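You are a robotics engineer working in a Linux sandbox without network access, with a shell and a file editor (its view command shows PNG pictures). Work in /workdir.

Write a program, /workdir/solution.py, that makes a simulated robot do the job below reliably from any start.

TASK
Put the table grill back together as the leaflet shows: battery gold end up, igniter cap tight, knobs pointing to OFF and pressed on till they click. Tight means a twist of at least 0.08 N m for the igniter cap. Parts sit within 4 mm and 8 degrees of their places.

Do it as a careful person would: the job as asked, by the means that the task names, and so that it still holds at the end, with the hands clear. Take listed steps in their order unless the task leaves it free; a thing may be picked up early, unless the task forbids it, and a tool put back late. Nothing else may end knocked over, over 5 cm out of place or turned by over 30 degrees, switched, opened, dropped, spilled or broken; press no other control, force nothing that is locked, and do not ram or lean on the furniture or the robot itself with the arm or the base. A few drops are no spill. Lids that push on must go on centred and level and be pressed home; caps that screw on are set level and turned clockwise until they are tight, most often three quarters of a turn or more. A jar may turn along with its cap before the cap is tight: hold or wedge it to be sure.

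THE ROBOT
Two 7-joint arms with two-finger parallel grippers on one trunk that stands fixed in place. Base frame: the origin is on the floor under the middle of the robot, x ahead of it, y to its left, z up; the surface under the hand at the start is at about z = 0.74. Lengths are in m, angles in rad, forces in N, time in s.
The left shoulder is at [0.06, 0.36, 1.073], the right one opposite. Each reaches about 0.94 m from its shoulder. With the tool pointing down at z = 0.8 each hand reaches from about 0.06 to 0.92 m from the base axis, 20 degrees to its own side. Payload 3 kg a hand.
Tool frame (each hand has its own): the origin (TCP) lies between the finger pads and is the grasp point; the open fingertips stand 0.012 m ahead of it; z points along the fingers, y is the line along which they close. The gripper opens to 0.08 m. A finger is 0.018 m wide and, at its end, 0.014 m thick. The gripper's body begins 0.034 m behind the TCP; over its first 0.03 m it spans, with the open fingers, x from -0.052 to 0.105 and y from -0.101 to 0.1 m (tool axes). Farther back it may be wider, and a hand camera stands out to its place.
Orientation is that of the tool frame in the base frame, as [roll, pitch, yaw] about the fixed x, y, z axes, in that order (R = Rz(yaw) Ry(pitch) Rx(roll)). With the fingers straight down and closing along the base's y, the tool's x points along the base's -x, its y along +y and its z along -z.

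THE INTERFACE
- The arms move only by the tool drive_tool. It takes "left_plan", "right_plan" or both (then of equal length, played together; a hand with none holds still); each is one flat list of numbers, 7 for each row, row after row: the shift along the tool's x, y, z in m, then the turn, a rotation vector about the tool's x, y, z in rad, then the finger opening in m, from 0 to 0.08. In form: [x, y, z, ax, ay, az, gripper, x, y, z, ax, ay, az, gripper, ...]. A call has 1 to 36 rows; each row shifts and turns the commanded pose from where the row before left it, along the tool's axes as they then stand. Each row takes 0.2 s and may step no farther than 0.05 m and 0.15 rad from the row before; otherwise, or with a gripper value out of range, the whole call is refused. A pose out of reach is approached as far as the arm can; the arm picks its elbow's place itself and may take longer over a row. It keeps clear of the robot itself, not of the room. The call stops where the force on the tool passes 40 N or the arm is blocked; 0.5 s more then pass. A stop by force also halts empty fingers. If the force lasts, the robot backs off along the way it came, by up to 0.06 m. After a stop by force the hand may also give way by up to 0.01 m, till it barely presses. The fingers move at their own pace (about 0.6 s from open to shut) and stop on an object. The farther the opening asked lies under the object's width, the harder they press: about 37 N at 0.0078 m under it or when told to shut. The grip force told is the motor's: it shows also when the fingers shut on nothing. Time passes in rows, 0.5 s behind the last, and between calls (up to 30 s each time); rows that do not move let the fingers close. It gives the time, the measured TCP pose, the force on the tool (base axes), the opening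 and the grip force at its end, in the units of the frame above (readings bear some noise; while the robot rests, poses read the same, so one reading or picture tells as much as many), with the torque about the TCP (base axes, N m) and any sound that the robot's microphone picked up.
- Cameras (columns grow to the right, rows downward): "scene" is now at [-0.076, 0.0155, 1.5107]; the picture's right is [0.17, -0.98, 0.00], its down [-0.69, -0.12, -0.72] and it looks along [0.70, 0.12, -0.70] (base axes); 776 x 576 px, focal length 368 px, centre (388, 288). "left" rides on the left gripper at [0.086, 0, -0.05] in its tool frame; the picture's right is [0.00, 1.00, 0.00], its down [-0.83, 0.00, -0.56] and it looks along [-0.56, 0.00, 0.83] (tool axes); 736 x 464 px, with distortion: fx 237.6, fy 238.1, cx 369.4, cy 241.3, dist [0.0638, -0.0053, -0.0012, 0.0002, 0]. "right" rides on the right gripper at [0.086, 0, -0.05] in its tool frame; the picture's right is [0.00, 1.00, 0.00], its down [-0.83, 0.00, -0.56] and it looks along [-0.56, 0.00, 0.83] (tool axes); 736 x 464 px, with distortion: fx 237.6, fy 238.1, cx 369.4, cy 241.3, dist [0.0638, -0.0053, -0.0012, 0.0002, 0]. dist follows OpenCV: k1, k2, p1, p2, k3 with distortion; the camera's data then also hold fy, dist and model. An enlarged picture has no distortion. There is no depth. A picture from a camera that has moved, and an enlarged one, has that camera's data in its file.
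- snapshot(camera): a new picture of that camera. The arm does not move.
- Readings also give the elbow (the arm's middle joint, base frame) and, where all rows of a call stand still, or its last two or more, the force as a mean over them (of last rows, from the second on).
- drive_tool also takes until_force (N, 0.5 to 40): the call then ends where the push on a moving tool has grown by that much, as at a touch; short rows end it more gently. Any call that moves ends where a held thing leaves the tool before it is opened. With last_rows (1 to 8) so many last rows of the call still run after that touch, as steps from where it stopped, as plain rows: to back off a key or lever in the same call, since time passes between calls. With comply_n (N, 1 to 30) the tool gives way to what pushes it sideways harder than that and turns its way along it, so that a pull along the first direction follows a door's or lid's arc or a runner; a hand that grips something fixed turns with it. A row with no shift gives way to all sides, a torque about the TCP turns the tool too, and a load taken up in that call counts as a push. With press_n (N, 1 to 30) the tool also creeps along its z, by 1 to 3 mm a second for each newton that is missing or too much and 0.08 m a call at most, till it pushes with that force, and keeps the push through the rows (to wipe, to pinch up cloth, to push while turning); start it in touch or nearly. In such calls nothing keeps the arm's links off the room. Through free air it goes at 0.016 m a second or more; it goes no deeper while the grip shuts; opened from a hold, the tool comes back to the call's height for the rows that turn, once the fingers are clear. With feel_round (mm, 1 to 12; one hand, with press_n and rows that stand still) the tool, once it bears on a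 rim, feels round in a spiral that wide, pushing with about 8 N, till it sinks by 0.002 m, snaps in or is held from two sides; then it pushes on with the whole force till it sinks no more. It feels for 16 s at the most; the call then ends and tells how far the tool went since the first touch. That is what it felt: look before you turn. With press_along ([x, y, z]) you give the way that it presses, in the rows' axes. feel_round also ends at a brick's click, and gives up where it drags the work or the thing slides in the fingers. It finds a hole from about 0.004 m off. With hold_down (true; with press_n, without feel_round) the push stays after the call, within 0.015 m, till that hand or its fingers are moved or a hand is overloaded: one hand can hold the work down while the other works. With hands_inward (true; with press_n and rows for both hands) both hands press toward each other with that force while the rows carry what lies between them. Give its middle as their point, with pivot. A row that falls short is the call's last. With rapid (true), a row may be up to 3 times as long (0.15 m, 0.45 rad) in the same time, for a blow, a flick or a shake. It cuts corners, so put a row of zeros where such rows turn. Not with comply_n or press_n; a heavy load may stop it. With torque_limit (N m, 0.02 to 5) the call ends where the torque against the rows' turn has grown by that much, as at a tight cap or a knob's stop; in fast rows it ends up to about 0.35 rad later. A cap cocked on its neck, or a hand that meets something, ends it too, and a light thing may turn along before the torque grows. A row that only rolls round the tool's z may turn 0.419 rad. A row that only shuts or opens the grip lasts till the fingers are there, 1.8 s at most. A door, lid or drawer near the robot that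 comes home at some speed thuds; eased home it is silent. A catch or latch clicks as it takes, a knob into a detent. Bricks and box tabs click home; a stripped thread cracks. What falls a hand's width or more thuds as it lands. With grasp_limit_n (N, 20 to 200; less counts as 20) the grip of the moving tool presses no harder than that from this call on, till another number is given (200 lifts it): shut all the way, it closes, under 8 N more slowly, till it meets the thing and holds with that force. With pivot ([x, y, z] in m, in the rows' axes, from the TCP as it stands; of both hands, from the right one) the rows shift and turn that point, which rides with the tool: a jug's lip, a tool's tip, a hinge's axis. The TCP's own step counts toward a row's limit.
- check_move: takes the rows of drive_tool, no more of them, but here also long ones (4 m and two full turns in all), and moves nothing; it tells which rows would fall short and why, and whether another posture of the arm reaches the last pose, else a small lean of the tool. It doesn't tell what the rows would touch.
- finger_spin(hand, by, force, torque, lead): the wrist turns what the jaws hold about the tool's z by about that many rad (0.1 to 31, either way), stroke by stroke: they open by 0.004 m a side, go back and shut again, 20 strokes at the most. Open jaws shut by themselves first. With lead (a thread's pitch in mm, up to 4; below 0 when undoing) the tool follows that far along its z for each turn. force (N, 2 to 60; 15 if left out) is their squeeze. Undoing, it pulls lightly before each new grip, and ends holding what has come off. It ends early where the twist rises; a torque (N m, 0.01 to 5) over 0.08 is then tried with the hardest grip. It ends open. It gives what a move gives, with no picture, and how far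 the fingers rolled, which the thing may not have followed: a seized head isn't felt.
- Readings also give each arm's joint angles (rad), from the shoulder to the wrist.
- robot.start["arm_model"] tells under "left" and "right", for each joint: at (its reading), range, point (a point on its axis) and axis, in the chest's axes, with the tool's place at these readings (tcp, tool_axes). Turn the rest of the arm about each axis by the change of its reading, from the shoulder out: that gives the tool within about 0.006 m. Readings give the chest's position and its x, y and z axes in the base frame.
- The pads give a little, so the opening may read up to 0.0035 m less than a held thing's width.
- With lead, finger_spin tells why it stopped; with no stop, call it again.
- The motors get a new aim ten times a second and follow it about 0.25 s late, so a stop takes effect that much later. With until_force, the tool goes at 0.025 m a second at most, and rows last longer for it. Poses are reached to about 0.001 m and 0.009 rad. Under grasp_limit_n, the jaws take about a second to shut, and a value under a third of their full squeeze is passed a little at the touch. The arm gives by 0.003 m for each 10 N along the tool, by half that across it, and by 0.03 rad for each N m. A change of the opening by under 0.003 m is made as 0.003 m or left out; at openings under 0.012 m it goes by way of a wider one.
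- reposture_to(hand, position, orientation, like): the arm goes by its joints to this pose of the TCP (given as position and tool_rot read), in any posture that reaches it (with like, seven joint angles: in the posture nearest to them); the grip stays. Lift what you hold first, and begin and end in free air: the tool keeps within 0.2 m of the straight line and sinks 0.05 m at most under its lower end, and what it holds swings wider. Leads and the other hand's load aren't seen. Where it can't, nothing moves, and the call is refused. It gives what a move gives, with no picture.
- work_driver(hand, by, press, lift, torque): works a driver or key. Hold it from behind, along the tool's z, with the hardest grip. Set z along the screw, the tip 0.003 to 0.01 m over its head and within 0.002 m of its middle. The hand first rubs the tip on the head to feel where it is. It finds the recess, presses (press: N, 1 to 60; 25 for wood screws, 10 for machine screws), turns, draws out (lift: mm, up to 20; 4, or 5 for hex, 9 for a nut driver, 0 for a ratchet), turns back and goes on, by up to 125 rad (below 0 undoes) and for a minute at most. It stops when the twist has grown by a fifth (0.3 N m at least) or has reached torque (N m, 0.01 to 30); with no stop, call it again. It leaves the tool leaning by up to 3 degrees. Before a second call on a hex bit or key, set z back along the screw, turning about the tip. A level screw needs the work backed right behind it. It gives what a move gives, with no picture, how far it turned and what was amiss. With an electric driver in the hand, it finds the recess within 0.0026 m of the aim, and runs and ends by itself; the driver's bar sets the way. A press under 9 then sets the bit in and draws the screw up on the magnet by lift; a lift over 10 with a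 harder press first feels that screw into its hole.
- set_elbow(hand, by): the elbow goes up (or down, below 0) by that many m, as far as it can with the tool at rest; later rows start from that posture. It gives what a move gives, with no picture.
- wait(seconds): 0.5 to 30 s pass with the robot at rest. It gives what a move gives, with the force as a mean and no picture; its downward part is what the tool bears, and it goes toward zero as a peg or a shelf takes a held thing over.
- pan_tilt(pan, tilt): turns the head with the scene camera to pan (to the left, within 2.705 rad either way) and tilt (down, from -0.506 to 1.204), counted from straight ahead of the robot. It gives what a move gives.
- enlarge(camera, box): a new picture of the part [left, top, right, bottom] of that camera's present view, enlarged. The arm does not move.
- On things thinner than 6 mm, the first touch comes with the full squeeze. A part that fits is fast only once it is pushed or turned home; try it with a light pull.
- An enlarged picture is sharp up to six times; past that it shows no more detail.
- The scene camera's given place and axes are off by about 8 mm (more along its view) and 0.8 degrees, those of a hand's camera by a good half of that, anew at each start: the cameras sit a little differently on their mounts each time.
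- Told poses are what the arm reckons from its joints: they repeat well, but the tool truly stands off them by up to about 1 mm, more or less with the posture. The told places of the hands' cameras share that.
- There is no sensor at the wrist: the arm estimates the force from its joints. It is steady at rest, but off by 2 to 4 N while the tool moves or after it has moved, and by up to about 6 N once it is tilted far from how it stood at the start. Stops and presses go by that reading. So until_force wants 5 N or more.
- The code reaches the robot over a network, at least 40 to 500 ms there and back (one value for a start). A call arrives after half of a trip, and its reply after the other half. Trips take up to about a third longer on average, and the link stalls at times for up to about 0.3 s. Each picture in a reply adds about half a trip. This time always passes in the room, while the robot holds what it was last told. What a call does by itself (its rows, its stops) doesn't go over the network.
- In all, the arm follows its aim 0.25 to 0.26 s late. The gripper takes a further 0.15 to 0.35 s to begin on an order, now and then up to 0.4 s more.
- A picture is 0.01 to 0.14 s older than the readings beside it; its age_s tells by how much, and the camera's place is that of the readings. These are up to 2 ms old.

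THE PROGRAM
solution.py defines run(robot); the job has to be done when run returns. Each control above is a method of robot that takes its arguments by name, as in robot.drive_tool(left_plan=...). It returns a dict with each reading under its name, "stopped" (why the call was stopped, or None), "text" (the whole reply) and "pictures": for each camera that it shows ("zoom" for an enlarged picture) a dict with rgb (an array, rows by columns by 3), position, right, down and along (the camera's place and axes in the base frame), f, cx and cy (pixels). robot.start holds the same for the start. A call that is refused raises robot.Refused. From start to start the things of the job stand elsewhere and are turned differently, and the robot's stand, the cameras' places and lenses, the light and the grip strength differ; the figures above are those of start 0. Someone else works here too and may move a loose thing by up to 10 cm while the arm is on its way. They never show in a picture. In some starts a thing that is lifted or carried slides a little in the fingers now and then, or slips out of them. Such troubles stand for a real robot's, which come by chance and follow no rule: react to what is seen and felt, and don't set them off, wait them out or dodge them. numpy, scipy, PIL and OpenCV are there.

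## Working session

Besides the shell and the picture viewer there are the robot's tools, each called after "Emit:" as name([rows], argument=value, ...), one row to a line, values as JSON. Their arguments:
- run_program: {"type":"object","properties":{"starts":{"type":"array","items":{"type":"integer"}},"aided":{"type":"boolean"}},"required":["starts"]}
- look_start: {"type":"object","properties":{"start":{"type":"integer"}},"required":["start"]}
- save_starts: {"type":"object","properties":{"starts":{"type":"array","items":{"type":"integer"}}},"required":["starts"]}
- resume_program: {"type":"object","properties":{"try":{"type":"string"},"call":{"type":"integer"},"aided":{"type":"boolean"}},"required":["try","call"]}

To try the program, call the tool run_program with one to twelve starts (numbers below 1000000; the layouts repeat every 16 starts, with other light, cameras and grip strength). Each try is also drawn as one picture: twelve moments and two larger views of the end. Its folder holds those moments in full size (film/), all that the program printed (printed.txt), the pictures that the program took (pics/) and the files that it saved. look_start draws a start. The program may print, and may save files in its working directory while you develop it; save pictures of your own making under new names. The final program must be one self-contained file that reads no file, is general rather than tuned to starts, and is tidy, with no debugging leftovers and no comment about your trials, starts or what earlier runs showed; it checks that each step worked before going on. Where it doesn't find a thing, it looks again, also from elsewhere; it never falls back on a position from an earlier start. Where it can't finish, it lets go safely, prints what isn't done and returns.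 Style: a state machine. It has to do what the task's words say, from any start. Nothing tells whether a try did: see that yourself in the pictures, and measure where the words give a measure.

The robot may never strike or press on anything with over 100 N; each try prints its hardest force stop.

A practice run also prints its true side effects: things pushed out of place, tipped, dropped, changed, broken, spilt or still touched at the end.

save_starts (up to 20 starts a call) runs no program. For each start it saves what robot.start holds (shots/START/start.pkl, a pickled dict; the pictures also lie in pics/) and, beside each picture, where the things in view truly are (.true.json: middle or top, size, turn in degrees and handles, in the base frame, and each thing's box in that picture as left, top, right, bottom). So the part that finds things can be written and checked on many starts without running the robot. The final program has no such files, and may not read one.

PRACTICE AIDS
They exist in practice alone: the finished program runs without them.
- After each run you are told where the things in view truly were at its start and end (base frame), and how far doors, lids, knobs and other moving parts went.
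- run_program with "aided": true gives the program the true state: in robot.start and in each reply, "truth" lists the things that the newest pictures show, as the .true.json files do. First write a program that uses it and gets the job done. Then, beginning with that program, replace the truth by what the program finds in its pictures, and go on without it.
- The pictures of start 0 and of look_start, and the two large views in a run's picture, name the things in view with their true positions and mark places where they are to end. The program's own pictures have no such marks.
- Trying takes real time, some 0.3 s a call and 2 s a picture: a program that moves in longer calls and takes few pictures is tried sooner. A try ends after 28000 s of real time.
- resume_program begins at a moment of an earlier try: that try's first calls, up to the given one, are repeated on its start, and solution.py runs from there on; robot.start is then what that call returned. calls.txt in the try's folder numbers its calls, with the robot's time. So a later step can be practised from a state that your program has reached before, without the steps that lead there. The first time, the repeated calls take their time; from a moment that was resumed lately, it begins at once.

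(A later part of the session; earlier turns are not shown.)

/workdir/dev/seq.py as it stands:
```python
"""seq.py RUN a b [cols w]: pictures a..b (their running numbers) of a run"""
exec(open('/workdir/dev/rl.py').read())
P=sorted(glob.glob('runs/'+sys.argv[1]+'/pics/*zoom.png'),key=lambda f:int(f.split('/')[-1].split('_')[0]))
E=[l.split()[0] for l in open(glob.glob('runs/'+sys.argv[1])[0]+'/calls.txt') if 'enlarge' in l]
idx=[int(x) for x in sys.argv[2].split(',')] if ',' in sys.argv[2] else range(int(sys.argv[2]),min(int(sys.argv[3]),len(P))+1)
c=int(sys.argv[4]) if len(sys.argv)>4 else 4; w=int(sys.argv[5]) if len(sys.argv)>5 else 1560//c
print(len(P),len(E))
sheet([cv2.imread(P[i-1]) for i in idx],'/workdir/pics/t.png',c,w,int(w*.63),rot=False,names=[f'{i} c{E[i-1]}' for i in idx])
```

Emit:
run_program(starts=[115,117,119])

```text
start 115: the program ran to its end; ended at 460 s after 201 calls; force stops 0; side effects: none; picture: runs/035_start115/film.png
truly, at the start (base frame, m): table grill middle [0.743, 0.15, 0.788], turned -82.0 degrees; grease cup middle [0.897, -0.217, 0.751], turned -91.0 degrees; burner tube middle [0.645, 0.463, 0.75], turned -87.0 degrees; briquette tray middle [0.822, 0.48, 0.746], turned -86.0 degrees; cooking grate middle [0.635, 0.369, 0.757], turned -92.0 degrees; ceramic briquette middle [0.593, -0.034, 0.752], turned -98.0 degrees; ceramic briquette middle [0.693, -0.041, 0.752], turned -82.0 degrees; ceramic briquette middle [0.752, -0.033, 0.752], turned -60.0 degrees; ceramic briquette middle [0.825, -0.022, 0.752], turned -100.0 degrees; burner tube middle [0.619, 0.518, 0.75], turned -89.0 degrees; briquette tray middle [0.715, 0.609, 0.746], turned -60.0 degrees; cooking grate middle [0.869, 0.372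, 0.757], turned -88.0 degrees; ceramic briquette middle [0.623, -0.141, 0.752], turned -98.0 degrees; ceramic briquette middle [0.685, -0.142, 0.752], turned -95.0 degrees; ceramic briquette middle [0.748, -0.101, 0.752], turned -92.0 degrees; ceramic briquette middle [0.829, -0.105, 0.752], turned -96.0 degrees
truly, at the end (base frame, m): table grill middle [0.743, 0.15, 0.788], turned -82.0 degrees; grease cup middle [0.782, 0.156, 0.779], turned -83.0 degrees; burner tube middle [0.772, 0.212, 0.781], turned -82.0 degrees; briquette tray middle [0.789, 0.099, 0.801], turned 98.0 degrees; cooking grate middle [0.635, 0.369, 0.757], turned -92.0 degrees; ceramic briquette middle [0.593, -0.034, 0.752], turned -98.0 degrees; ceramic briquette middle [0.746, -0.342, 0.752], turned -120.0 degrees; ceramic briquette middle [0.822, -0.302, 0.752], turned 135.0 degrees; ceramic briquette middle [0.825, -0.022, 0.752], turned -100.0 degrees; burner tube middle [0.789, 0.099, 0.781], turned -82.0 degrees; briquette tray middle [0.772, 0.211, 0.801], turned -82.0 degrees; cooking grate middle [0.869, 0.372, 0.757], turned -88.0 degrees; ceramic briquette middle [0.623, -0.141, 0.752], turned -98.0 degrees; ceramic briquette middle [0.685, -0.142, 0.752], turned -95.0 degrees; ceramic briquette middle [0.748, -0.101, 0.752], turned -92.0 degrees; ceramic briquette middle [0.829, -0.105, 0.752], turned -96.0 degrees
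grasp: the grease cup is not between the fingers
Not fitted: briquette, briquette, briquette, briquette, briquette, briquette, briquette, briquette, grate, grate, battery, igniter cap, knob, knob.

start 117: the program ran to its end; ended at 367 s after 166 calls; force stops 0; side effects: none; picture: runs/035_start117/film.png
truly, at the start (base frame, m): table grill middle [0.713, 0.092, 0.788], turned -92.0 degrees; grease cup middle [0.837, -0.267, 0.751], turned -84.0 degrees; burner tube middle [0.684, 0.41, 0.75], turned -79.0 degrees; briquette tray middle [0.913, 0.429, 0.746], turned -97.0 degrees; cooking grate middle [0.667, 0.305, 0.757], turned -98.0 degrees; ceramic briquette middle [0.633, -0.063, 0.752], turned -93.0 degrees; ceramic briquette middle [0.696, -0.068, 0.752], turned -83.0 degrees; ceramic briquette middle [0.751, -0.098, 0.752], turned -97.0 degrees; ceramic briquette middle [0.827, -0.073, 0.752], turned -63.0 degrees; burner tube middle [0.739, 0.483, 0.75], turned -100.0 degrees; briquette tray middle [0.793, 0.564, 0.746], turned -106.0 degrees; cooking grate middle [0.887, 0.315, 0.757], turned -97.0 degrees; ceramic briquette middle [0.613, -0.172, 0.752], turned -71.0 degrees; ceramic briquette middle [0.686, -0.149, 0.752], turned -104.0 degrees; ceramic briquette middle [0.745, -0.165, 0.752], turned -91.0 degrees; ceramic briquette middle [0.827, -0.173, 0.752], turned -103.0 degrees
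truly, at the end (base frame, m): table grill middle [0.713, 0.092, 0.788], turned -92.0 degrees; grease cup middle [0.752, 0.091, 0.779], turned -92.0 degrees; burner tube middle [0.748, 0.034, 0.781], turned -92.0 degrees; briquette tray middle [0.748, 0.035, 0.801], turned -92.0 degrees; cooking grate middle [0.667, 0.305, 0.757], turned -98.0 degrees; ceramic briquette middle [0.633, -0.063, 0.752], turned -93.0 degrees; ceramic briquette middle [0.696, -0.068, 0.752], turned -83.0 degrees; ceramic briquette middle [0.751, -0.098, 0.752], turned -97.0 degrees; ceramic briquette middle [0.827, -0.073, 0.752], turned -63.0 degrees; burner tube middle [0.753, 0.147, 0.781], turned -92.0 degrees; briquette tray middle [0.753, 0.148, 0.801], turned -92.0 degrees; cooking grate middle [0.887, 0.315, 0.757], turned -97.0 degrees; ceramic briquette middle [0.613, -0.172, 0.752], turned -71.0 degrees; ceramic briquette middle [0.686, -0.149, 0.752], turned -104.0 degrees; ceramic briquette middle [0.745, -0.165, 0.752], turned -91.0 degrees; ceramic briquette middle [0.827, -0.173, 0.752], turned -103.0 degrees
The grease cup is not in its seat yet.
Not fitted: briquette, briquette, briquette, briquette, briquette, briquette, briquette, briquette, grate, grate, battery, igniter cap, knob, knob.

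start 119: the program ran to its end; ended at 298 s after 134 calls; force stops 0; side effects: none; picture: runs/035_start119/film.png
truly, at the start (base frame, m): table grill middle [0.709, 0.08, 0.788], turned -86.0 degrees; grease cup middle [0.805, -0.286, 0.751], turned -99.0 degrees; burner tube middle [0.671, 0.412, 0.75], turned -85.0 degrees; briquette tray middle [0.855, 0.411, 0.746], turned -91.0 degrees; cooking grate middle [0.656, 0.302, 0.757], turned -94.0 degrees; ceramic briquette middle [0.617, -0.102, 0.752], turned -77.0 degrees; ceramic briquette middle [0.675, -0.116, 0.752], turned -85.0 degrees; ceramic briquette middle [0.758, -0.091, 0.752], turned -97.0 degrees; ceramic briquette middle [0.849, -0.127, 0.752], turned -102.0 degrees; burner tube middle [0.685, 0.505, 0.75], turned -61.0 degrees; briquette tray middle [0.912, 0.518, 0.746], turned -97.0 degrees; cooking grate middle [0.856, 0.3, 0.757], turned -93.0 degrees; ceramic briquette middle [0.606, -0.164, 0.752], turned -80.0 degrees; ceramic briquette middle [0.682, -0.197, 0.752], turned -73.0 degrees; ceramic briquette middle [0.757, -0.156, 0.752], turned -86.0 degrees; ceramic briquette middle [0.846, -0.208, 0.752], turned -76.0 degrees
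truly, at the end (base frame, m): table grill middle [0.709, 0.08, 0.788], turned -86.0 degrees; grease cup middle [0.747, 0.083, 0.779], turned -87.0 degrees; burner tube middle [0.751, 0.026, 0.781], turned -86.0 degrees; briquette tray middle [0.743, 0.139, 0.801], turned -86.0 degrees; cooking grate middle [0.656, 0.302, 0.757], turned -94.0 degrees; ceramic briquette middle [0.617, -0.102, 0.752], turned -77.0 degrees; ceramic briquette middle [0.675, -0.116, 0.752], turned -85.0 degrees; ceramic briquette middle [0.758, -0.091, 0.752], turned -97.0 degrees; ceramic briquette middle [0.849, -0.127, 0.752], turned -102.0 degrees; burner tube middle [0.744, 0.139, 0.781], turned -86.0 degrees; briquette tray middle [0.75, 0.025, 0.801], turned -86.0 degrees; cooking grate middle [0.856, 0.3, 0.757], turned -93.0 degrees; ceramic briquette middle [0.606, -0.164, 0.752], turned -80.0 degrees; ceramic briquette middle [0.682, -0.197, 0.752], turned -73.0 degrees; ceramic briquette middle [0.757, -0.156, 0.752], turned -86.0 degrees; ceramic briquette middle [0.846, -0.208, 0.752], turned -76.0 degrees
Not fitted: briquette, briquette, briquette, briquette, briquette, briquette, briquette, briquette, grate, grate, battery, igniter cap, knob, knob.
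```

```bash
cd /workdir && cat > solution.py <<'E'
import cv2, numpy as np
def run(robot):
    print("\n".join(l[:400] for l in robot.start["text"].split("\n") if not l.startswith(("right_","chest","head"))))
    robot.snapshot(camera="left")
    raise SystemExit("probe only")
E
```

```text
(no output)
```

Emit:
resume_program(try="034_start115", call=230)

```text
start 115: the program crashed; ended at 688 s after 1 calls; force stops 0; side effects: none; picture: runs/036_start115/film.png
truly, at the start (base frame, m): table grill middle [0.743, 0.15, 0.788], turned -82.0 degrees; grease cup middle [0.897, -0.217, 0.751], turned -91.0 degrees; burner tube middle [0.645, 0.463, 0.75], turned -87.0 degrees; briquette tray middle [0.822, 0.48, 0.746], turned -86.0 degrees; cooking grate middle [0.635, 0.369, 0.757], turned -92.0 degrees; ceramic briquette middle [0.593, -0.034, 0.752], turned -98.0 degrees; ceramic briquette middle [0.693, -0.041, 0.752], turned -82.0 degrees; ceramic briquette middle [0.752, -0.033, 0.752], turned -60.0 degrees; ceramic briquette middle [0.825, -0.022, 0.752], turned -100.0 degrees; burner tube middle [0.619, 0.518, 0.75], turned -89.0 degrees; briquette tray middle [0.715, 0.609, 0.746], turned -60.0 degrees; cooking grate middle [0.869, 0.372, 0.757], turned -88.0 degrees; ceramic briquette middle [0.623, -0.141, 0.752], turned -98.0 degrees; ceramic briquette middle [0.685, -0.142, 0.752], turned -95.0 degrees; ceramic briquette middle [0.748, -0.101, 0.752], turned -92.0 degrees; ceramic briquette middle [0.829, -0.105, 0.752], turned -96.0 degrees
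truly, at the end (base frame, m): table grill middle [0.743, 0.15, 0.788], turned -82.0 degrees; grease cup middle [0.782, 0.156, 0.779], turned 98.0 degrees; burner tube middle [0.602, 0.5, 0.75], turned 75.0 degrees; briquette tray middle [0.822, 0.48, 0.746], turned -86.0 degrees; cooking grate middle [0.635, 0.369, 0.757], turned -92.0 degrees; ceramic briquette middle [0.593, -0.034, 0.752], turned -98.0 degrees; ceramic briquette middle [0.693, -0.041, 0.752], turned -82.0 degrees; ceramic briquette middle [0.752, -0.033, 0.752], turned -60.0 degrees; ceramic briquette middle [0.825, -0.022, 0.752], turned -100.0 degrees; burner tube middle [0.773, 0.211, 0.781], turned -82.0 degrees; briquette tray middle [0.715, 0.609, 0.746], turned -60.0 degrees; cooking grate middle [0.869, 0.372, 0.757], turned -88.0 degrees; ceramic briquette middle [0.623, -0.141, 0.752], turned -98.0 degrees; ceramic briquette middle [0.685, -0.142, 0.752], turned -95.0 degrees; ceramic briquette middle [0.748, -0.101, 0.752], turned -92.0 degrees; ceramic briquette middle [0.829, -0.105, 0.752], turned -96.0 degrees
time: 686.9
left_position: [0.6996, 0.4997, 0.7559]
left_tool_rot: [-3.14, -0.611, 2.88]
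left_force: [-0.9, -0.3, -0.2]
left_mean force: [-0.97, -0.39, -0.22]
left_torque: [0.23, -0.09, 0.03]
left_gripper_width: 0.0
left_gripper_force: 19.5
left_joint angles: [-0.262, 1.19, 0.213, 0.976, -0.412, 1.585, -0.262]
left_elbow: [0.377, 0.4272, 1.1149]
left joints allow a turn about the tool's z of: [3.491, -2.443]
probe only
```

```bash
cd /workdir && python3 - <<'E'
L=[l.split() for l in open('runs/034_start115/calls.txt')]
o='';p=0
for l in L:
    n,t,k=int(l[0]),float(l[1]),l[3]
    if n>268:
        if k=='enlarge': o+=f' |{n}|'
        elif k!='wait': o+=f' {t-p:.1f}'+('' if k=='drive_tool' else k[0])
    p=t
print(o)
E
python3 dev/seq.py 034_start115 183 206 6 260
```

```text
 |270| 3.4 3.1 1.5 1.8 7.3 |277| 1.6 3.1 1.5 1.9 |283| 2.7s 8.1 2.5 |288| 3.4 2.9 1.4 1.9 8.2 1.2 |296| 2.3 2.8 1.5 1.9 |302| 4.9 |305| 3.3 3.1 1.5 1.9 4.1 |312| |314| 3.5 3.1 1.5 1.9 |320| 5.5 |323| 7.3 |326| 3.2 2.9 1.9 1.7 4.5 |333| |335| 3.2 2.5 1.6 1.9 |341| 5.2 |344| 3.3 2.9 1.9 1.9 3.7 |351| |353| 3.2 1.8 1.6 1.9 |359| 6.2 |362| 9.5 |365| 3.5 2.9 1.5 1.7 3.7 |372| |374| 3.1 2.3 1.4 1.9 |380| 6.8 |383| 3.3 2.9 1.5 1.8 3.3 |390| |392| 2.8 2.3 1.4 1.9 |398| 6.4 |401| 3.4 2.9 2.2 1.9 3.9 |408| |410| 3.0 2.5 1.4 1.9 |416| 7.8 1.8r 6.6 |421| 3.4 3.1 2.1 1.9 3.0 |428| |430| 3.1 2.1 1.7 1.9 |436| 7.3 |439| 3.5 3.0 1.4 1.9 2.9 |446| 2.0 3.0 1.5 1.9 |452| 7.9 7.1 |456| 3.2 3.2 1.9 1.8 5.6 |463| |465| 3.1 2.3 1.8 1.9 |471| 4.5s 6.5 1.7r 6.4 |477| 3.5 2.8 2.0 1.6 3.2 1.7 2.8 1.8 1.8 |488| 6.7 7.1 |492| 3.5 2.9 2.0 1.7 3.2 |499| |501| 2.7 2.5 1.8 2.0 |507| 7.0 6.5 |511| 3.5 3.2 1.5 1.7 3.7 |518| 2.0 2.9 1.4 1.8 |524| 6.6 7.1 |528| 3.2 2.8 2.1 1.9 3.6 |535| |537| 2.8 2.5 1.4 1.8 |543| 6.2 6.4 |547| 3.2 2.9 1.5 1.8 2.9 |554| 2.0 2.9 1.5 1.9 |560| 6.6 7.1 |564| 3.3 3.0 2.3 1.6 3.7 |571| |573|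 2.9 2.6 1.7 1.9 |579| 5.9 |582| 4.9 |585| 4.4 |588| 8.4 |591| 3.3 3.1 1.3 1.9 3.7 |598| |600| 2.3 2.6 2.0 1.9 |606| 9.5 |609| 4.1 2.0 2.9 2.2 2.5 2.2 2.0 |618| 4.6 |621| 3.3 2.8 1.3 2.0 6.3 |628| |630| 2.2 2.7 1.5 1.8 |636| 8.9 |639| 8.7 |642| 7.3 1.9r 5.7 |647| 3.6 3.0 1.5 1.7 4.0 |654| |656| 2.5 5.3 1.8 1.9 |662| 5.1 |665| 3.3 2.9 2.0 1.9 4.3 |672| |674| 2.3 2.5 3.0 1.9 1.3 7.8f 3.2 8.4f 3.3 7.8f 3.3 7.8f 3.3 7.7f 3.3 7.8f 3.4 7.8f 3.2 7.8f 3.2 7.9f 3.3 7.8f 3.3 7.9f 3.4 15.4f 3.0 12.9f 1.8 1.7 |708| 4.6 |711| 3.5 2.8 1.5 1.7 3.5 |718| |720| 2.5 1.9 2.9 2.9 2.8 2.4 1.9 |729| 6.6 |732| 3.2 3.3 1.4 1.7 4.4 |739| |741| 2.4 2.1 2.8 6.1 3.0 1.9 1.9 |750| 8.1
216 216
```

View /workdir/pics/t.png

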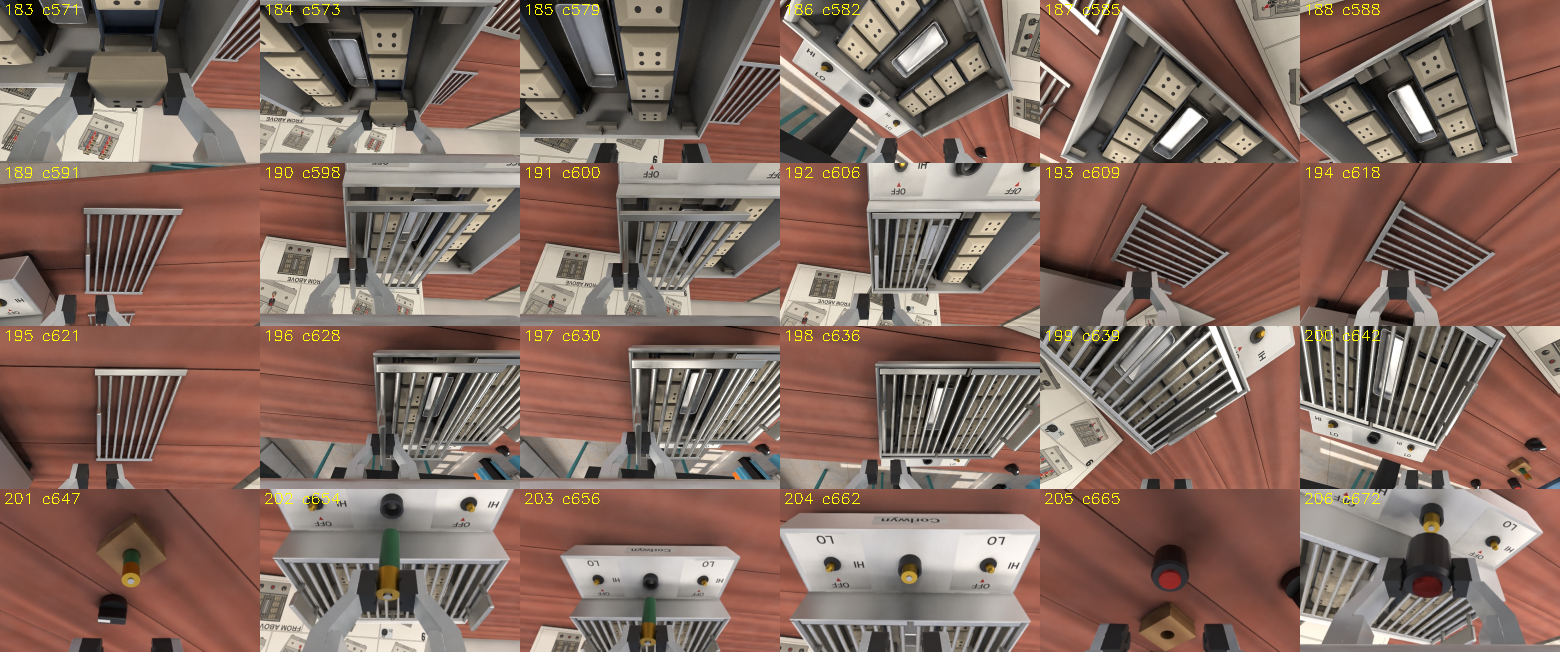

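```bash
cd /workdir; ls; wc -l src/*.py; ls runs | tail -30; diff -r src /tmp/src_034 && echo same
```

```text
__pycache__
data
dev
pics
runs
shots
solution.py
src
start0
   235 src/10_geometry.py
   104 src/20_shapes.py
   161 src/25_kinds.py
   209 src/30_vision.py
   200 src/35_finder.py
   454 src/40_planner.py
   160 src/50_robot.py
   604 src/60_job.py
  2127 total
032_start94
032_start95
033_start100
033_start101
033_start102
033_start103
033_start104
033_start105
033_start106
033_start107
033_start96
033_start97
033_start98
033_start99
034_start108
034_start109
034_start111
034_start112
034_start113
034_start114
034_start115
034_start116
034_start117
034_start118
034_start119
034_start126
035_start115
035_start117
035_start119
036_start115
same
```

```bash
cd /workdir; cat src/50_robot.py
```

```text
# ---------------------------------------------------------------- the robot

PLAIN_POSTURE = [-0.8, 0.2, 0.0, 1.7, 0.0, 1.25, -0.8]  # of a parked arm, elbow up


class Trouble(Exception):
    """A step has not gone as it should."""


class Link:
    """The robot's controls, and its newest readings."""

    def __init__(self, robot):
        self.robot, self.readings = robot, robot.start

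    def call(self, control, **arguments):
        try:
            reply = getattr(self.robot, control)(**arguments)
        except self.robot.Refused as refusal:
            raise Trouble(f"{control} was refused: {refusal}") from None
        if "left_position" in reply:
            self.readings = reply
        return reply


class Camera:
    """mount is the step from where the robot says that the camera is to where it truly is."""

    def __init__(self, link, name, carrier=frame):
        self.link, self.name, self.carrier, self.mount = link, name, carrier, np.eye(4)
        self.lens = link.robot.start["pictures"][name]
        self.bracket = inv(carrier()) @ camera_pose(self.lens)

    def look(self, points, margin=0.0):
        """An enlarged picture of some points, with a margin (m) round them."""
        size = np.array(np.shape(self.lens["rgb"])[1::-1])
        local = apply(inv(self.carrier() @ self.bracket @ self.mount), points)
        rays = np.vstack([(local[:, :2] + shift) / np.maximum(local[:, 2:], 0.02) for shift in (margin, -margin)])
        spread = 1 + self.lens.get("dist", [0])[0] * (rays ** 2).sum(1, keepdims=True)
        pixels = np.clip(self.lens["f"] * rays * spread + [self.lens["cx"], self.lens["cy"]], 0, size)
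        half = size / 2 * max(*np.ptp(pixels, axis=0) / size, 0.2)
        middle = np.clip((pixels.min(0) + pixels.max(0)) / 2, half, size - half)
        reply = self.link.call("enlarge", camera=self.name, box=[round(v) for v in (*middle - half, *middle + half)])
        return View(reply["pictures"]["zoom"], self.mount)


class Hand:
    """drift is the step from where the robot says that the tool is to where its camera last showed it to be."""

    def __init__(self, link, name):
        self.link, self.name, self.opening, self.drift = link, name, 0.08, np.zeros(3)
        self.camera = Camera(link, name, lambda: self.pose)
        self.home = tool_pose([0.5, 0.8 * SIDES[name], 1.12])

    def reading(self, what):
        return self.link.readings[f"{self.name}_{what}"]

    @property
    def pose(self):
        return frame(self.reading("position") + self.drift, *self.reading("tool_rot")[::-1])

    @property
    def width(self):
        return self.reading("gripper_width")

    @property
    def holds(self):
        return self.opening == 0 and self.width > 1.5 * MM

    @property
    def twist(self):
        """How far the upper arm or the forearm is rolled out of the plain posture."""
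        angles = self.reading("joint angles")
        return max(abs(angles[2]), 0.7 * abs(angles[4]))

    @property
    def body(self):
        return hand_shape(round(self.width / MM)), self.pose

    def look(self, points, margin=0.0):
        self.link.call("wait", seconds=0.5)
        view = self.camera.look(points, margin)
        view.hand, view.pose, view.blockers = self, shifted(view.pose, *self.drift), [self.body]
        return view

    def correct(self, view, error):
        """Notes that the hand, and so its newest view, truly stand off by so much."""
        self.drift = self.drift + error
        view.pose, view.blockers = shifted(view.pose, *error), [self.body]

    def raise_elbow(self):
        """Keeps the elbow from sagging sideways, off the table and where the arm knows its pose best."""
        axis = unit(wrist(self.name, self.pose[None])[0] - shoulder(self.name))
        swing = np.cross(axis, self.reading("elbow") - shoulder(self.name))
        sag = np.linalg.norm(swing) - swing @ unit(np.cross(axis, [0, 0, 1]))
        if sag > 0.3 * np.linalg.norm(swing) and wrist_bend(self.name, self.pose[None])[0] > 0.1:
            self.link.call("set_elbow", hand=self.name, by=float(sag))

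    def drive(self, rows, **options):
        """Plays rows, in as many calls as they need. Returns whether they ran to their end."""
        for first in range(0, len(rows), 36):
            plan = {f"{self.name}_plan": [float(value) for row in rows[first:first + 36] for value in row]}
            if self.link.call("drive_tool", **plan, **options)["stopped"]:
                return False
        return True

    def move(self, *poses, step=0.04, turn=0.14, opening=None, **options):
        """Goes straight from pose to pose. A new opening holds from the first of them on."""
        here, rows = self.pose, []
        for pose in poses:
            twist = twist_of(inv(here) @ pose)
            count = max(1, math.ceil(max(np.divide(apart(here, pose), (step, turn)))))
            rows += [[*twist_of(inv(nudge(twist * k / count)) @ nudge(twist * (k + 1) / count)), self.opening]
                     for k in range(count)]
            here, self.opening = pose, self.opening if opening is None else opening
        return self.drive(rows, **options)

    def stay(self, rows=1, **options):
        return self.drive([[0] * 6 + [self.opening]] * rows, **options)

    def set_jaws(self, opening, **options):
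        self.opening = min(opening, 0.08)
        self.stay(**options)

    def pressing(self, force):
        return {"press_n": force, "press_along": [float(value) for value in -self.pose[2, :3]]}

    def press(self, force, **options):
        """Pushes straight down. Returns whether that made something click."""
        self.stay(10, **self.pressing(force), **options)
        return any(sound in self.link.readings["text"].partition("heard:")[2] for sound in ("snap", "click"))

    def lift(self, height, step=0.015):
        return self.move(shifted(self.pose, z=height), step=step)

    def sink(self, target, near, height):
        """Comes down to a height over a pose, slowly once near, but stops at a touch. Returns whether it is down."""
        above = shifted(target, z=max(self.pose[2, 3] - target[2, 3], near))
        if self.move(above, shifted(target, z=near), step=5 * MM, until_force=8):
            self.move(shifted(target, z=height), step=min(2 * MM, (near - height) / 5), until_force=8)
        return self.pose[2, 3] < target[2, 3] + height + 2.5 * MM

    def park(self, relief):
        """Goes out of the scene camera's view, and back into the arm's plain posture."""
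        arrived = apart(self.pose, self.home)[0] < 0.03 or self.travel(self.home, relief)
        self.drift = np.zeros(3)
        if (self.twist > 0.35 or not arrived) and self.pose[2, 3] > OVER_GRILL + 0.06:
            self.link.call("reposture_to", hand=self.name, position=self.home[:3, 3].tolist(),
                           orientation=[math.pi, 0.0, math.pi], like=PLAIN_POSTURE)

    def travel(self, target, relief, opening=None, load=None):
        """Goes to a pose through free air. Returns whether it got there."""
        if not load:
            self.raise_elbow()
        poses = route(self.name, self.pose, target, max(self.width, opening or 0), relief, load)
        self.move(*poses, opening=opening)
        distance, angle = apart(self.pose, target)
        return distance < 0.012 and angle < 0.05
```

```bash
cd /workdir; sed -n 1,330p src/60_job.py
```

```text
# ---------------------------------------------------------------- what is known of the table

WORKTOP = [[x, y, z] for x, z in ((0.5, TABLE_Z), (1.15, 1.05)) for y in (-0.6, 0.85)]
UNITS = np.array([0.5 * MM] * 3 + [0.002] * 3)


class Bench:
    """The grill, its seats, and all things as they were last seen."""

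    def __init__(self):
        self.grill, self.seats = Thing(GRILL, np.eye(4)), leaflet_seats()
        self.things, self.outline = [self.grill], None
        self.lost = []  # things that were not where they should have been

    def fitted(self):
        return [self.grill] + [seat.thing for seat in self.seats if seat.thing]

    def loose(self):
        return [thing for thing in self.things if thing not in self.fitted()]

    def strays(self):
        """Loose parts that lie in or on the grill."""
        return [thing for thing in self.loose()
                if not on_table(thing) and np.abs((inv(self.grill.pose) @ thing.pose)[:2, 3]).max() < 0.125]

    def missing(self):
        kinds = [GRILL, LEAFLET, HOLDER] + [seat.kind for seat in self.seats]
        for thing in self.things:
            kinds.remove(thing.kind.part)
        return kinds

    def goal(self, seat, near=None):
        """A seat's pose; of those that are as good, the one nearest to a given pose."""
        base = seat.within.thing if seat.within else self.grill
        pose = (base.pose if base else self.goal(seat.within)) @ seat.pose
        return pose if near is None else min(seat.kind.likes(pose), key=lambda like: apart(like, near)[1])

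    def out_of_reach(self):
        """By how much the farthest empty seat lies too far from both shoulders."""
        return max(min(math.dist(self.goal(seat)[:2, 3], shoulder(hand)[:2]) for hand in SIDES)
                   for seat in self.seats if not seat.thing) - FARTHEST

    def stack(self):
        """Raises the parts that were taken to lie on the table, but must lie on another part."""
        for bed, thing in itertools.permutations(self.loose(), 2):
            if not propped(thing) and bears(bed, thing):
                thing.pose = shifted(thing.pose, z=BEDS[bed.kind])

    def forget(self, thing):
        self.things, self.lost = without(self.things, thing), [thing] + self.lost

    def last_places(self):
        """Where parts such as the missing ones were lost."""
        return [thing.pose[:2, 3] for thing in self.lost if thing.kind.part in self.missing()][:2]

    def haunts(self):
        """Where to look for the missing parts: where they were lost, then all over the table."""
        last = self.last_places()
        grid = [place for place in itertools.product((0.6, 0.77, 0.94), np.arange(-0.7, 1, 0.18))
                if within(self.outline, place) > -0.02 and math.dist(place, self.grill.pose[:2, 3]) > 0.08]
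        return last + sorted(grid, key=lambda place: math.dist(place, last[0]) if last else 0)

    def candidates(self, kind):
        """Groups of loose things of which one has to be moved next, the most pressing group first."""
        parts = [thing for thing in self.loose() if thing.kind.part is kind]
        tumbled_ones = [[thing] for lying in TUMBLED for thing in parts if thing.kind is lying]
        return list(filter(None, [self.strays()[:1]] if self.strays() else
                           [[thing for thing in parts if thing.kind is kind], *tumbled_ones]))

    def match(self, views, thing, spans, slack=np.zeros(6), pivot=None, guess=None):
        guess = thing.pose if guess is None else guess
        return fit(views, thing.kind.shape, guess, spans, slack, bodies(without(self.things, thing)), pivot)

    def follow(self, view, thing, shift, turn, least=0.6, anchor=False):
        """Finds a thing that can only have slid and turned on what it rests on. Returns whether it was found.

        An anchor tells where the hand truly is: a part tells its height, the grill all of its place.
        """
        turn *= thing.kind.turns <= 4
        askew = 0.1 * (thing in self.loose() and (propped(thing) or overlies(thing, self.loose())))
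        pose, support = self.match([view], thing, [shift, shift, 0.012 if askew else 0.003 * anchor, 0, 0, turn],
                                   [0, 0, MM + 0.05 * askew, askew, askew, 0])
        if support < least or hole_vote(view, thing.kind, pose, bodies(without(self.things, thing))) < -0.6:
            return False
        error = (thing.pose - pose)[:3, 3] * (1 if anchor and thing is self.grill else np.array([0, 0, not askew]))
        if anchor:
            view.hand.correct(view, error)
        change = shifted(pose, *error) @ inv(thing.pose)
        for rider in self.fitted() if thing is self.grill else [thing]:
            rider.pose = change @ rider.pose
        return True

    def refresh(self, view, things):
        """Corrects the poses of those of the things that a close view shows."""
        for thing in things:
            if thing.kind is not LEAFLET and view.inside(view.project(corners_of(thing))).all():
                self.follow(view, thing, 0.009, 0.08)

    def anchor(self, view):
        """Finds the grill in a hand's view. Returns whether it is still about where it was."""
        return any(self.follow(view, self.grill, shift, 3 * shift, least, anchor=True)
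                   for shift, least in ((0.004, 0.62), (0.012, 0.5)))

    def locate(self, views, thing, near):
        """Finds a part that lies in the grill near a pose, perhaps askew. Returns the share of its edges found."""
        turns, slack = thing.kind.turns <= 4, [0, 0, 0, 0.04, 0.04, 0]
        fits = [self.match(views, thing, [0.004, 0.004, MM, 0, 0, 0.1 * turns], np.multiply(slack, 0.3), guess=near)]
        for shift, tilt, turn in ((0.008, 0, 0.15), (0.012, 0.3, 0.3)):
            if likeliest(fits)[1] < 0.85:
                fits.append(self.match(views, thing, [shift] * 3 + [tilt, tilt, turn * turns], slack, guess=near))
        thing.pose, support = likeliest(fits)
        return support

    def is_home(self, thing, seat):
        goal, shape = self.goal(seat, thing.pose), thing.kind.shape
        aside = np.linalg.norm((apply(thing.pose, shape.middle) - apply(goal, shape.middle))[:2])
        proud = np.abs(corners_of(thing) - apply(goal, shape.corners))[:, 2].max()
        turned = apart(thing.pose, goal)[1] if thing.kind.turns <= 4 else tilt_of(thing.pose)
        LOG.append(f"aside {aside / MM:.1f} proud {proud / MM:.1f} turned {turned / DEG:.1f}")  #DEV
        return aside < 3.2 * MM and proud < 2.5 * MM and turned < 6 * DEG


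def align_mount(hand, grill, pads, sightings):
    """Finds the camera's mount and the grill's pose that explain how the pads and the grill were seen."""
    def poses(values):
        return nudge(values[:6]), grill.pose @ frame(values[6:9], values[9])

    def misses(values):
        (mount, pose), lift = poses(values), frame([0, 0, 0.07])
        return np.concatenate([twist_of(inv(pose @ lift) @ told @ mount @ seen @ lift) / UNITS
                               for told, seen in sightings] + [(pads[0] @ mount @ pads[1])[:3, 3] / (0.2 * MM)])

    guess = np.r_[twist_of(hand.camera.mount), np.zeros(4)]
    hand.camera.mount, grill.pose = poses(least_squares(misses, guess, loss="soft_l1").x)


# ---------------------------------------------------------------- the job

CAP_TORQUE = 0.2  # N m; tight is 0.08


class Assembly:
    """A state machine: each state does one step, checks it, and returns the next state or raises Trouble."""

    def __init__(self, robot):
        self.link, self.bench = Link(robot), Bench()
        self.scene = Camera(self.link, "scene")
        self.hands = {name: Hand(self.link, name) for name in SIDES}
        self.uncalibrated = [*self.hands.values(), self.scene]
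        self.hand = self.hands["left"]  # the one at work
        self.move = self.thing = self.seat = None
        self.held = None  # the pose of the part in the tool's axes
        self.views = []  # of the part since it was let go
        self.unreviewed = []  # seats filled in the present step of the leaflet
        self.haunts, self.searches = [], []  # where a search has still to look, and its last two views
        self.stale = False  # whether the table has to be surveyed again
        self.patience, self.moves_left, self.bumps = 25, 90, 0
        self.deadline = time.process_time() + 1800

    def run(self):
        state = self.find_grill
        while state:
            try:
                state = state()
            except (Trouble, ValueError, cv2.error) as trouble:
                print(f"{state.__name__}: {trouble}")
                self.patience -= 1
                state = None if state == self.finish else self.recover if self.patience > -4 else self.finish
        undone = [seat.kind.name for seat in self.bench.seats if not seat.thing]
        print(f"Not fitted: {', '.join(undone)}." if undone else "The grill is put together.")

    # ---- states that find the things

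    def find_grill(self):
        self.park(*self.hands.values())
        found = spot(self.chart_table(), [GRILL], [], (0.02, 0.015, 0.02))
        if not found:
            raise Trouble("the grill is not in sight")
        self.bench.grill.pose = found[0].pose
        return self.calibrate_hand

    def calibrate_hand(self):
        """Finds how a hand's camera is mounted, from its pads and from several views of the grill."""
        hand, grill, pads, sightings = self.uncalibrated[0], self.bench.grill, None, []
        if hand is self.scene:
            return self.calibrate_scene
        side, place = SIDES[hand.name], grill.pose[:3, 3] + [-0.07, 0, 0.18]
        line = (place - shoulder(hand.name)) * [1, 1, 0]
        place -= unit(line) * max(np.linalg.norm(line) - 0.76, 0)
        for heading, lean in ((0.7, 0), (-0.2, 0.35), (-1.3, 0)):
            self.go(hand, tool_pose(place, side * heading, lean=lean), 0.02)
            if not pads:
                shape, tool = hand.body
                view = hand.look(apply(tool, shape.points), 0.02)
                seen, support = fit([view], shape, tool, [0.018] * 3 + [0] * 3, [0] * 3 + [0.015] * 3, pivot=tool)
                if support < 0.6:
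                    continue
                pads = inv(tool) @ view.told, inv(view.pose) @ seen
                hand.camera.mount = inv(pads[1] @ pads[0])
            view, seen = hand.look(corners_of(grill), 0.02), grill.pose
            for reach in (0.012 if sightings else 0.05, 0.004):
                seen, support = fit([view], GRILL_SHAPE, seen, [reach, reach, 0.008, 0, 0, 0.06],
                                    [0, 0, 0, 0.03, 0.03, 0])
            if support > 0.6:
                sightings.append((view.told, inv(view.pose) @ seen))
                align_mount(hand, grill, pads, sightings)
        if len(sightings) < 2:
            raise Trouble(f"the {hand.name} camera does not show the fingers and the grill")
        self.uncalibrated.remove(hand)
        return self.calibrate_hand

    def calibrate_scene(self):
        self.park(*self.hands.values())
        view = self.scene.look(corners_of(self.bench.grill), 0.04)
        seen, support = fit([view], GRILL_SHAPE, self.bench.grill.pose, [0.045, 0.045, 0.04, 0, 0, 0.05],
                            [0, 0, 0, 0.02, 0.02, 0])
        if support < 0.65:
            raise Trouble("the scene camera does not show the grill where the hands saw it")
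        self.scene.mount = inv(view.told) @ self.bench.grill.pose @ inv(seen) @ view.pose
        self.uncalibrated.remove(self.scene)
        return self.survey

    def survey(self):
        """Finds all things on the table anew, with the arms out of the way."""
        bench, self.stale = self.bench, False
        self.park(*self.hands.values())
        if not bench.follow(self.scene.look(corners_of(bench.grill), 0.1), bench.grill, 0.11, 0.3):
            raise Trouble("the grill is not in sight")
        bench.things = bench.fitted() + [thing for thing in bench.loose() if thing.kind.then or propped(thing)]
        bench.things += spot(self.chart_table(), [LEAFLET], bench.things, (0.02, 0.02, 0))
        low, high = bench.outline[:, 1].min() + 0.2, bench.outline[:, 1].max() - 0.2
        for y in np.linspace(low, high, math.ceil((high - low) / 0.28) + 1):
            view = self.scene.look([[0.5, y, TABLE_Z], [1.02, y, TABLE_Z + 0.04],
                                    [0.75, y - 0.24, TABLE_Z], [0.75, y + 0.24, TABLE_Z]])
            bench.things += spot(Chart(view, bench.outline), bench.missing(), bench.things)
        self.haunts = bench.haunts()
        return self.search

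    def search(self):
        """Looks from close by for parts that are still missing, whichever way up they lie."""
        bench, wanted = self.bench, [kind for kind in self.bench.missing() if kind.grips]
        if self.stale and not self.haunts:
            return self.survey
        if not wanted or not self.haunts:
            self.patience -= 4 * bool(wanted)
            bench.stack()
            return self.choose
        point = np.array([*self.haunts.pop(0), TABLE_Z])
        if self.look_down_on(point, self.searches):
            view = self.hand.look([point], 0.15)
            self.searches = self.searches[-1:] + [view]
            bench.refresh(view, bench.loose())
            found = spot(Chart(view, bench.outline), wanted, bench.things, (0.008, 0.008, 0.002))
            bench.things += found
            bench.refresh(view, found)
        return self.search

    # ---- states that move a part

    def choose(self):
        bench = self.bench
        empty = [seat for seat in bench.seats if not seat.thing]
        kind = empty[0].kind if empty else None
        self.moves_left, self.bumps = self.moves_left - 1, 0
        if self.moves_left < 0 or self.patience <= 0 or time.process_time() > self.deadline:
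            return self.finish
        if any(seat.kind is not kind for seat in self.unreviewed):
            return self.review
        if not empty:
            return self.finish
        if self.stale:
            return self.survey
        if bench.out_of_reach() > 0:
            return self.pull_grill
        if not bench.candidates(kind):
            raise Trouble(f"no {kind.name} is in sight")
        for loose in bench.candidates(kind):
            goals = {seat: bench.goal(seat) for seat in empty if seat.kind is kind is loose[0].kind}
            if move := next_move(bench.things, loose, bench.outline, goals):
                self.move, self.hand, self.thing, self.seat = move, self.hands[move.hand], move.thing, move.place.seat
                self.thing.pose, self.thing.tries = move.pick.pose, self.thing.tries + 1
                return self.approach
        self.patience -= 4
        bench.forget(loose[0])
        raise Trouble(f"there is no way to move the {loose[0].kind.name}")

    def pull_grill(self):
        """Draws the grill by the neck of its igniter just far enough for the hands to get at all its seats."""
        bench, grill = self.bench, self.bench.grill
        picks = stands(Relief(bench.things), GRILL, grill.pose, GRILL.makeshifts)
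        if not picks:
            raise Trouble("the grill is out of reach")
        name, grip = shortlist(picks)[0]
        hand = self.hand = self.hands[name]
        self.go(hand, shifted(grill.pose @ grip.pose, z=0.065), grip.opening)
        if not bench.anchor(hand.look(corners_of(grill))) or not hand.sink(grill.pose @ grip.pose, 0.02, 0):
            raise Trouble("the grill is no longer where it was")
        hand.set_jaws(0, grasp_limit_n=200)
        hand.move(shifted(hand.pose, *-(1.1 * bench.out_of_reach() + 0.008) * grill.pose[:3, 0]), step=4 * MM)
        hand.set_jaws(grip.opening)
        hand.lift(0.08)
        return self.survey

    def approach(self):
        """Goes over the part and looks where exactly it and its neighbours lie."""
        bench, hand, thing, move = self.bench, self.hand, self.thing, self.move
        self.go(hand, shifted(thing.pose @ move.grip.pose, z=0.065), move.grip.opening)
        view = hand.look(corners_of(thing), 0.05)
        if not bench.follow(view, thing, 0.016, 0.1, 0.6 if on_table(thing) else 0.4, anchor=True):
            bench.forget(thing)
            raise Trouble(f"the {thing.kind.name} is no longer where it was")
        bench.refresh(view, without(bench.loose(), thing))
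        cost, rise = rate(Relief(without(bench.things, thing)), hand.name, move.grip, thing.pose[None],
                          move.grip.opening, spare_depth(thing))
        move.pick = Stand(cost[0], thing.pose, rise[0])
        if np.isinf(move.pick.cost):
            return self.choose
        return self.grasp if move.grip.width else self.slide

    def slide(self):
        """Draws the part along the table under the shut fingertips."""
        hand, thing, move = self.hand, self.thing, self.move
        tool = thing.pose @ move.grip.pose
        hand.sink(tool, 0.025 if thing.kind is CUP else 3 * MM, -2 * MM)
        if hand.pose[2, 3] > tool[2, 3] + 0.025:
            raise Trouble(f"something is in the way over the {thing.kind.name}")
        hand.press(8)
        start, way = hand.pose, (move.place.pose - thing.pose)[:2, 3]
```

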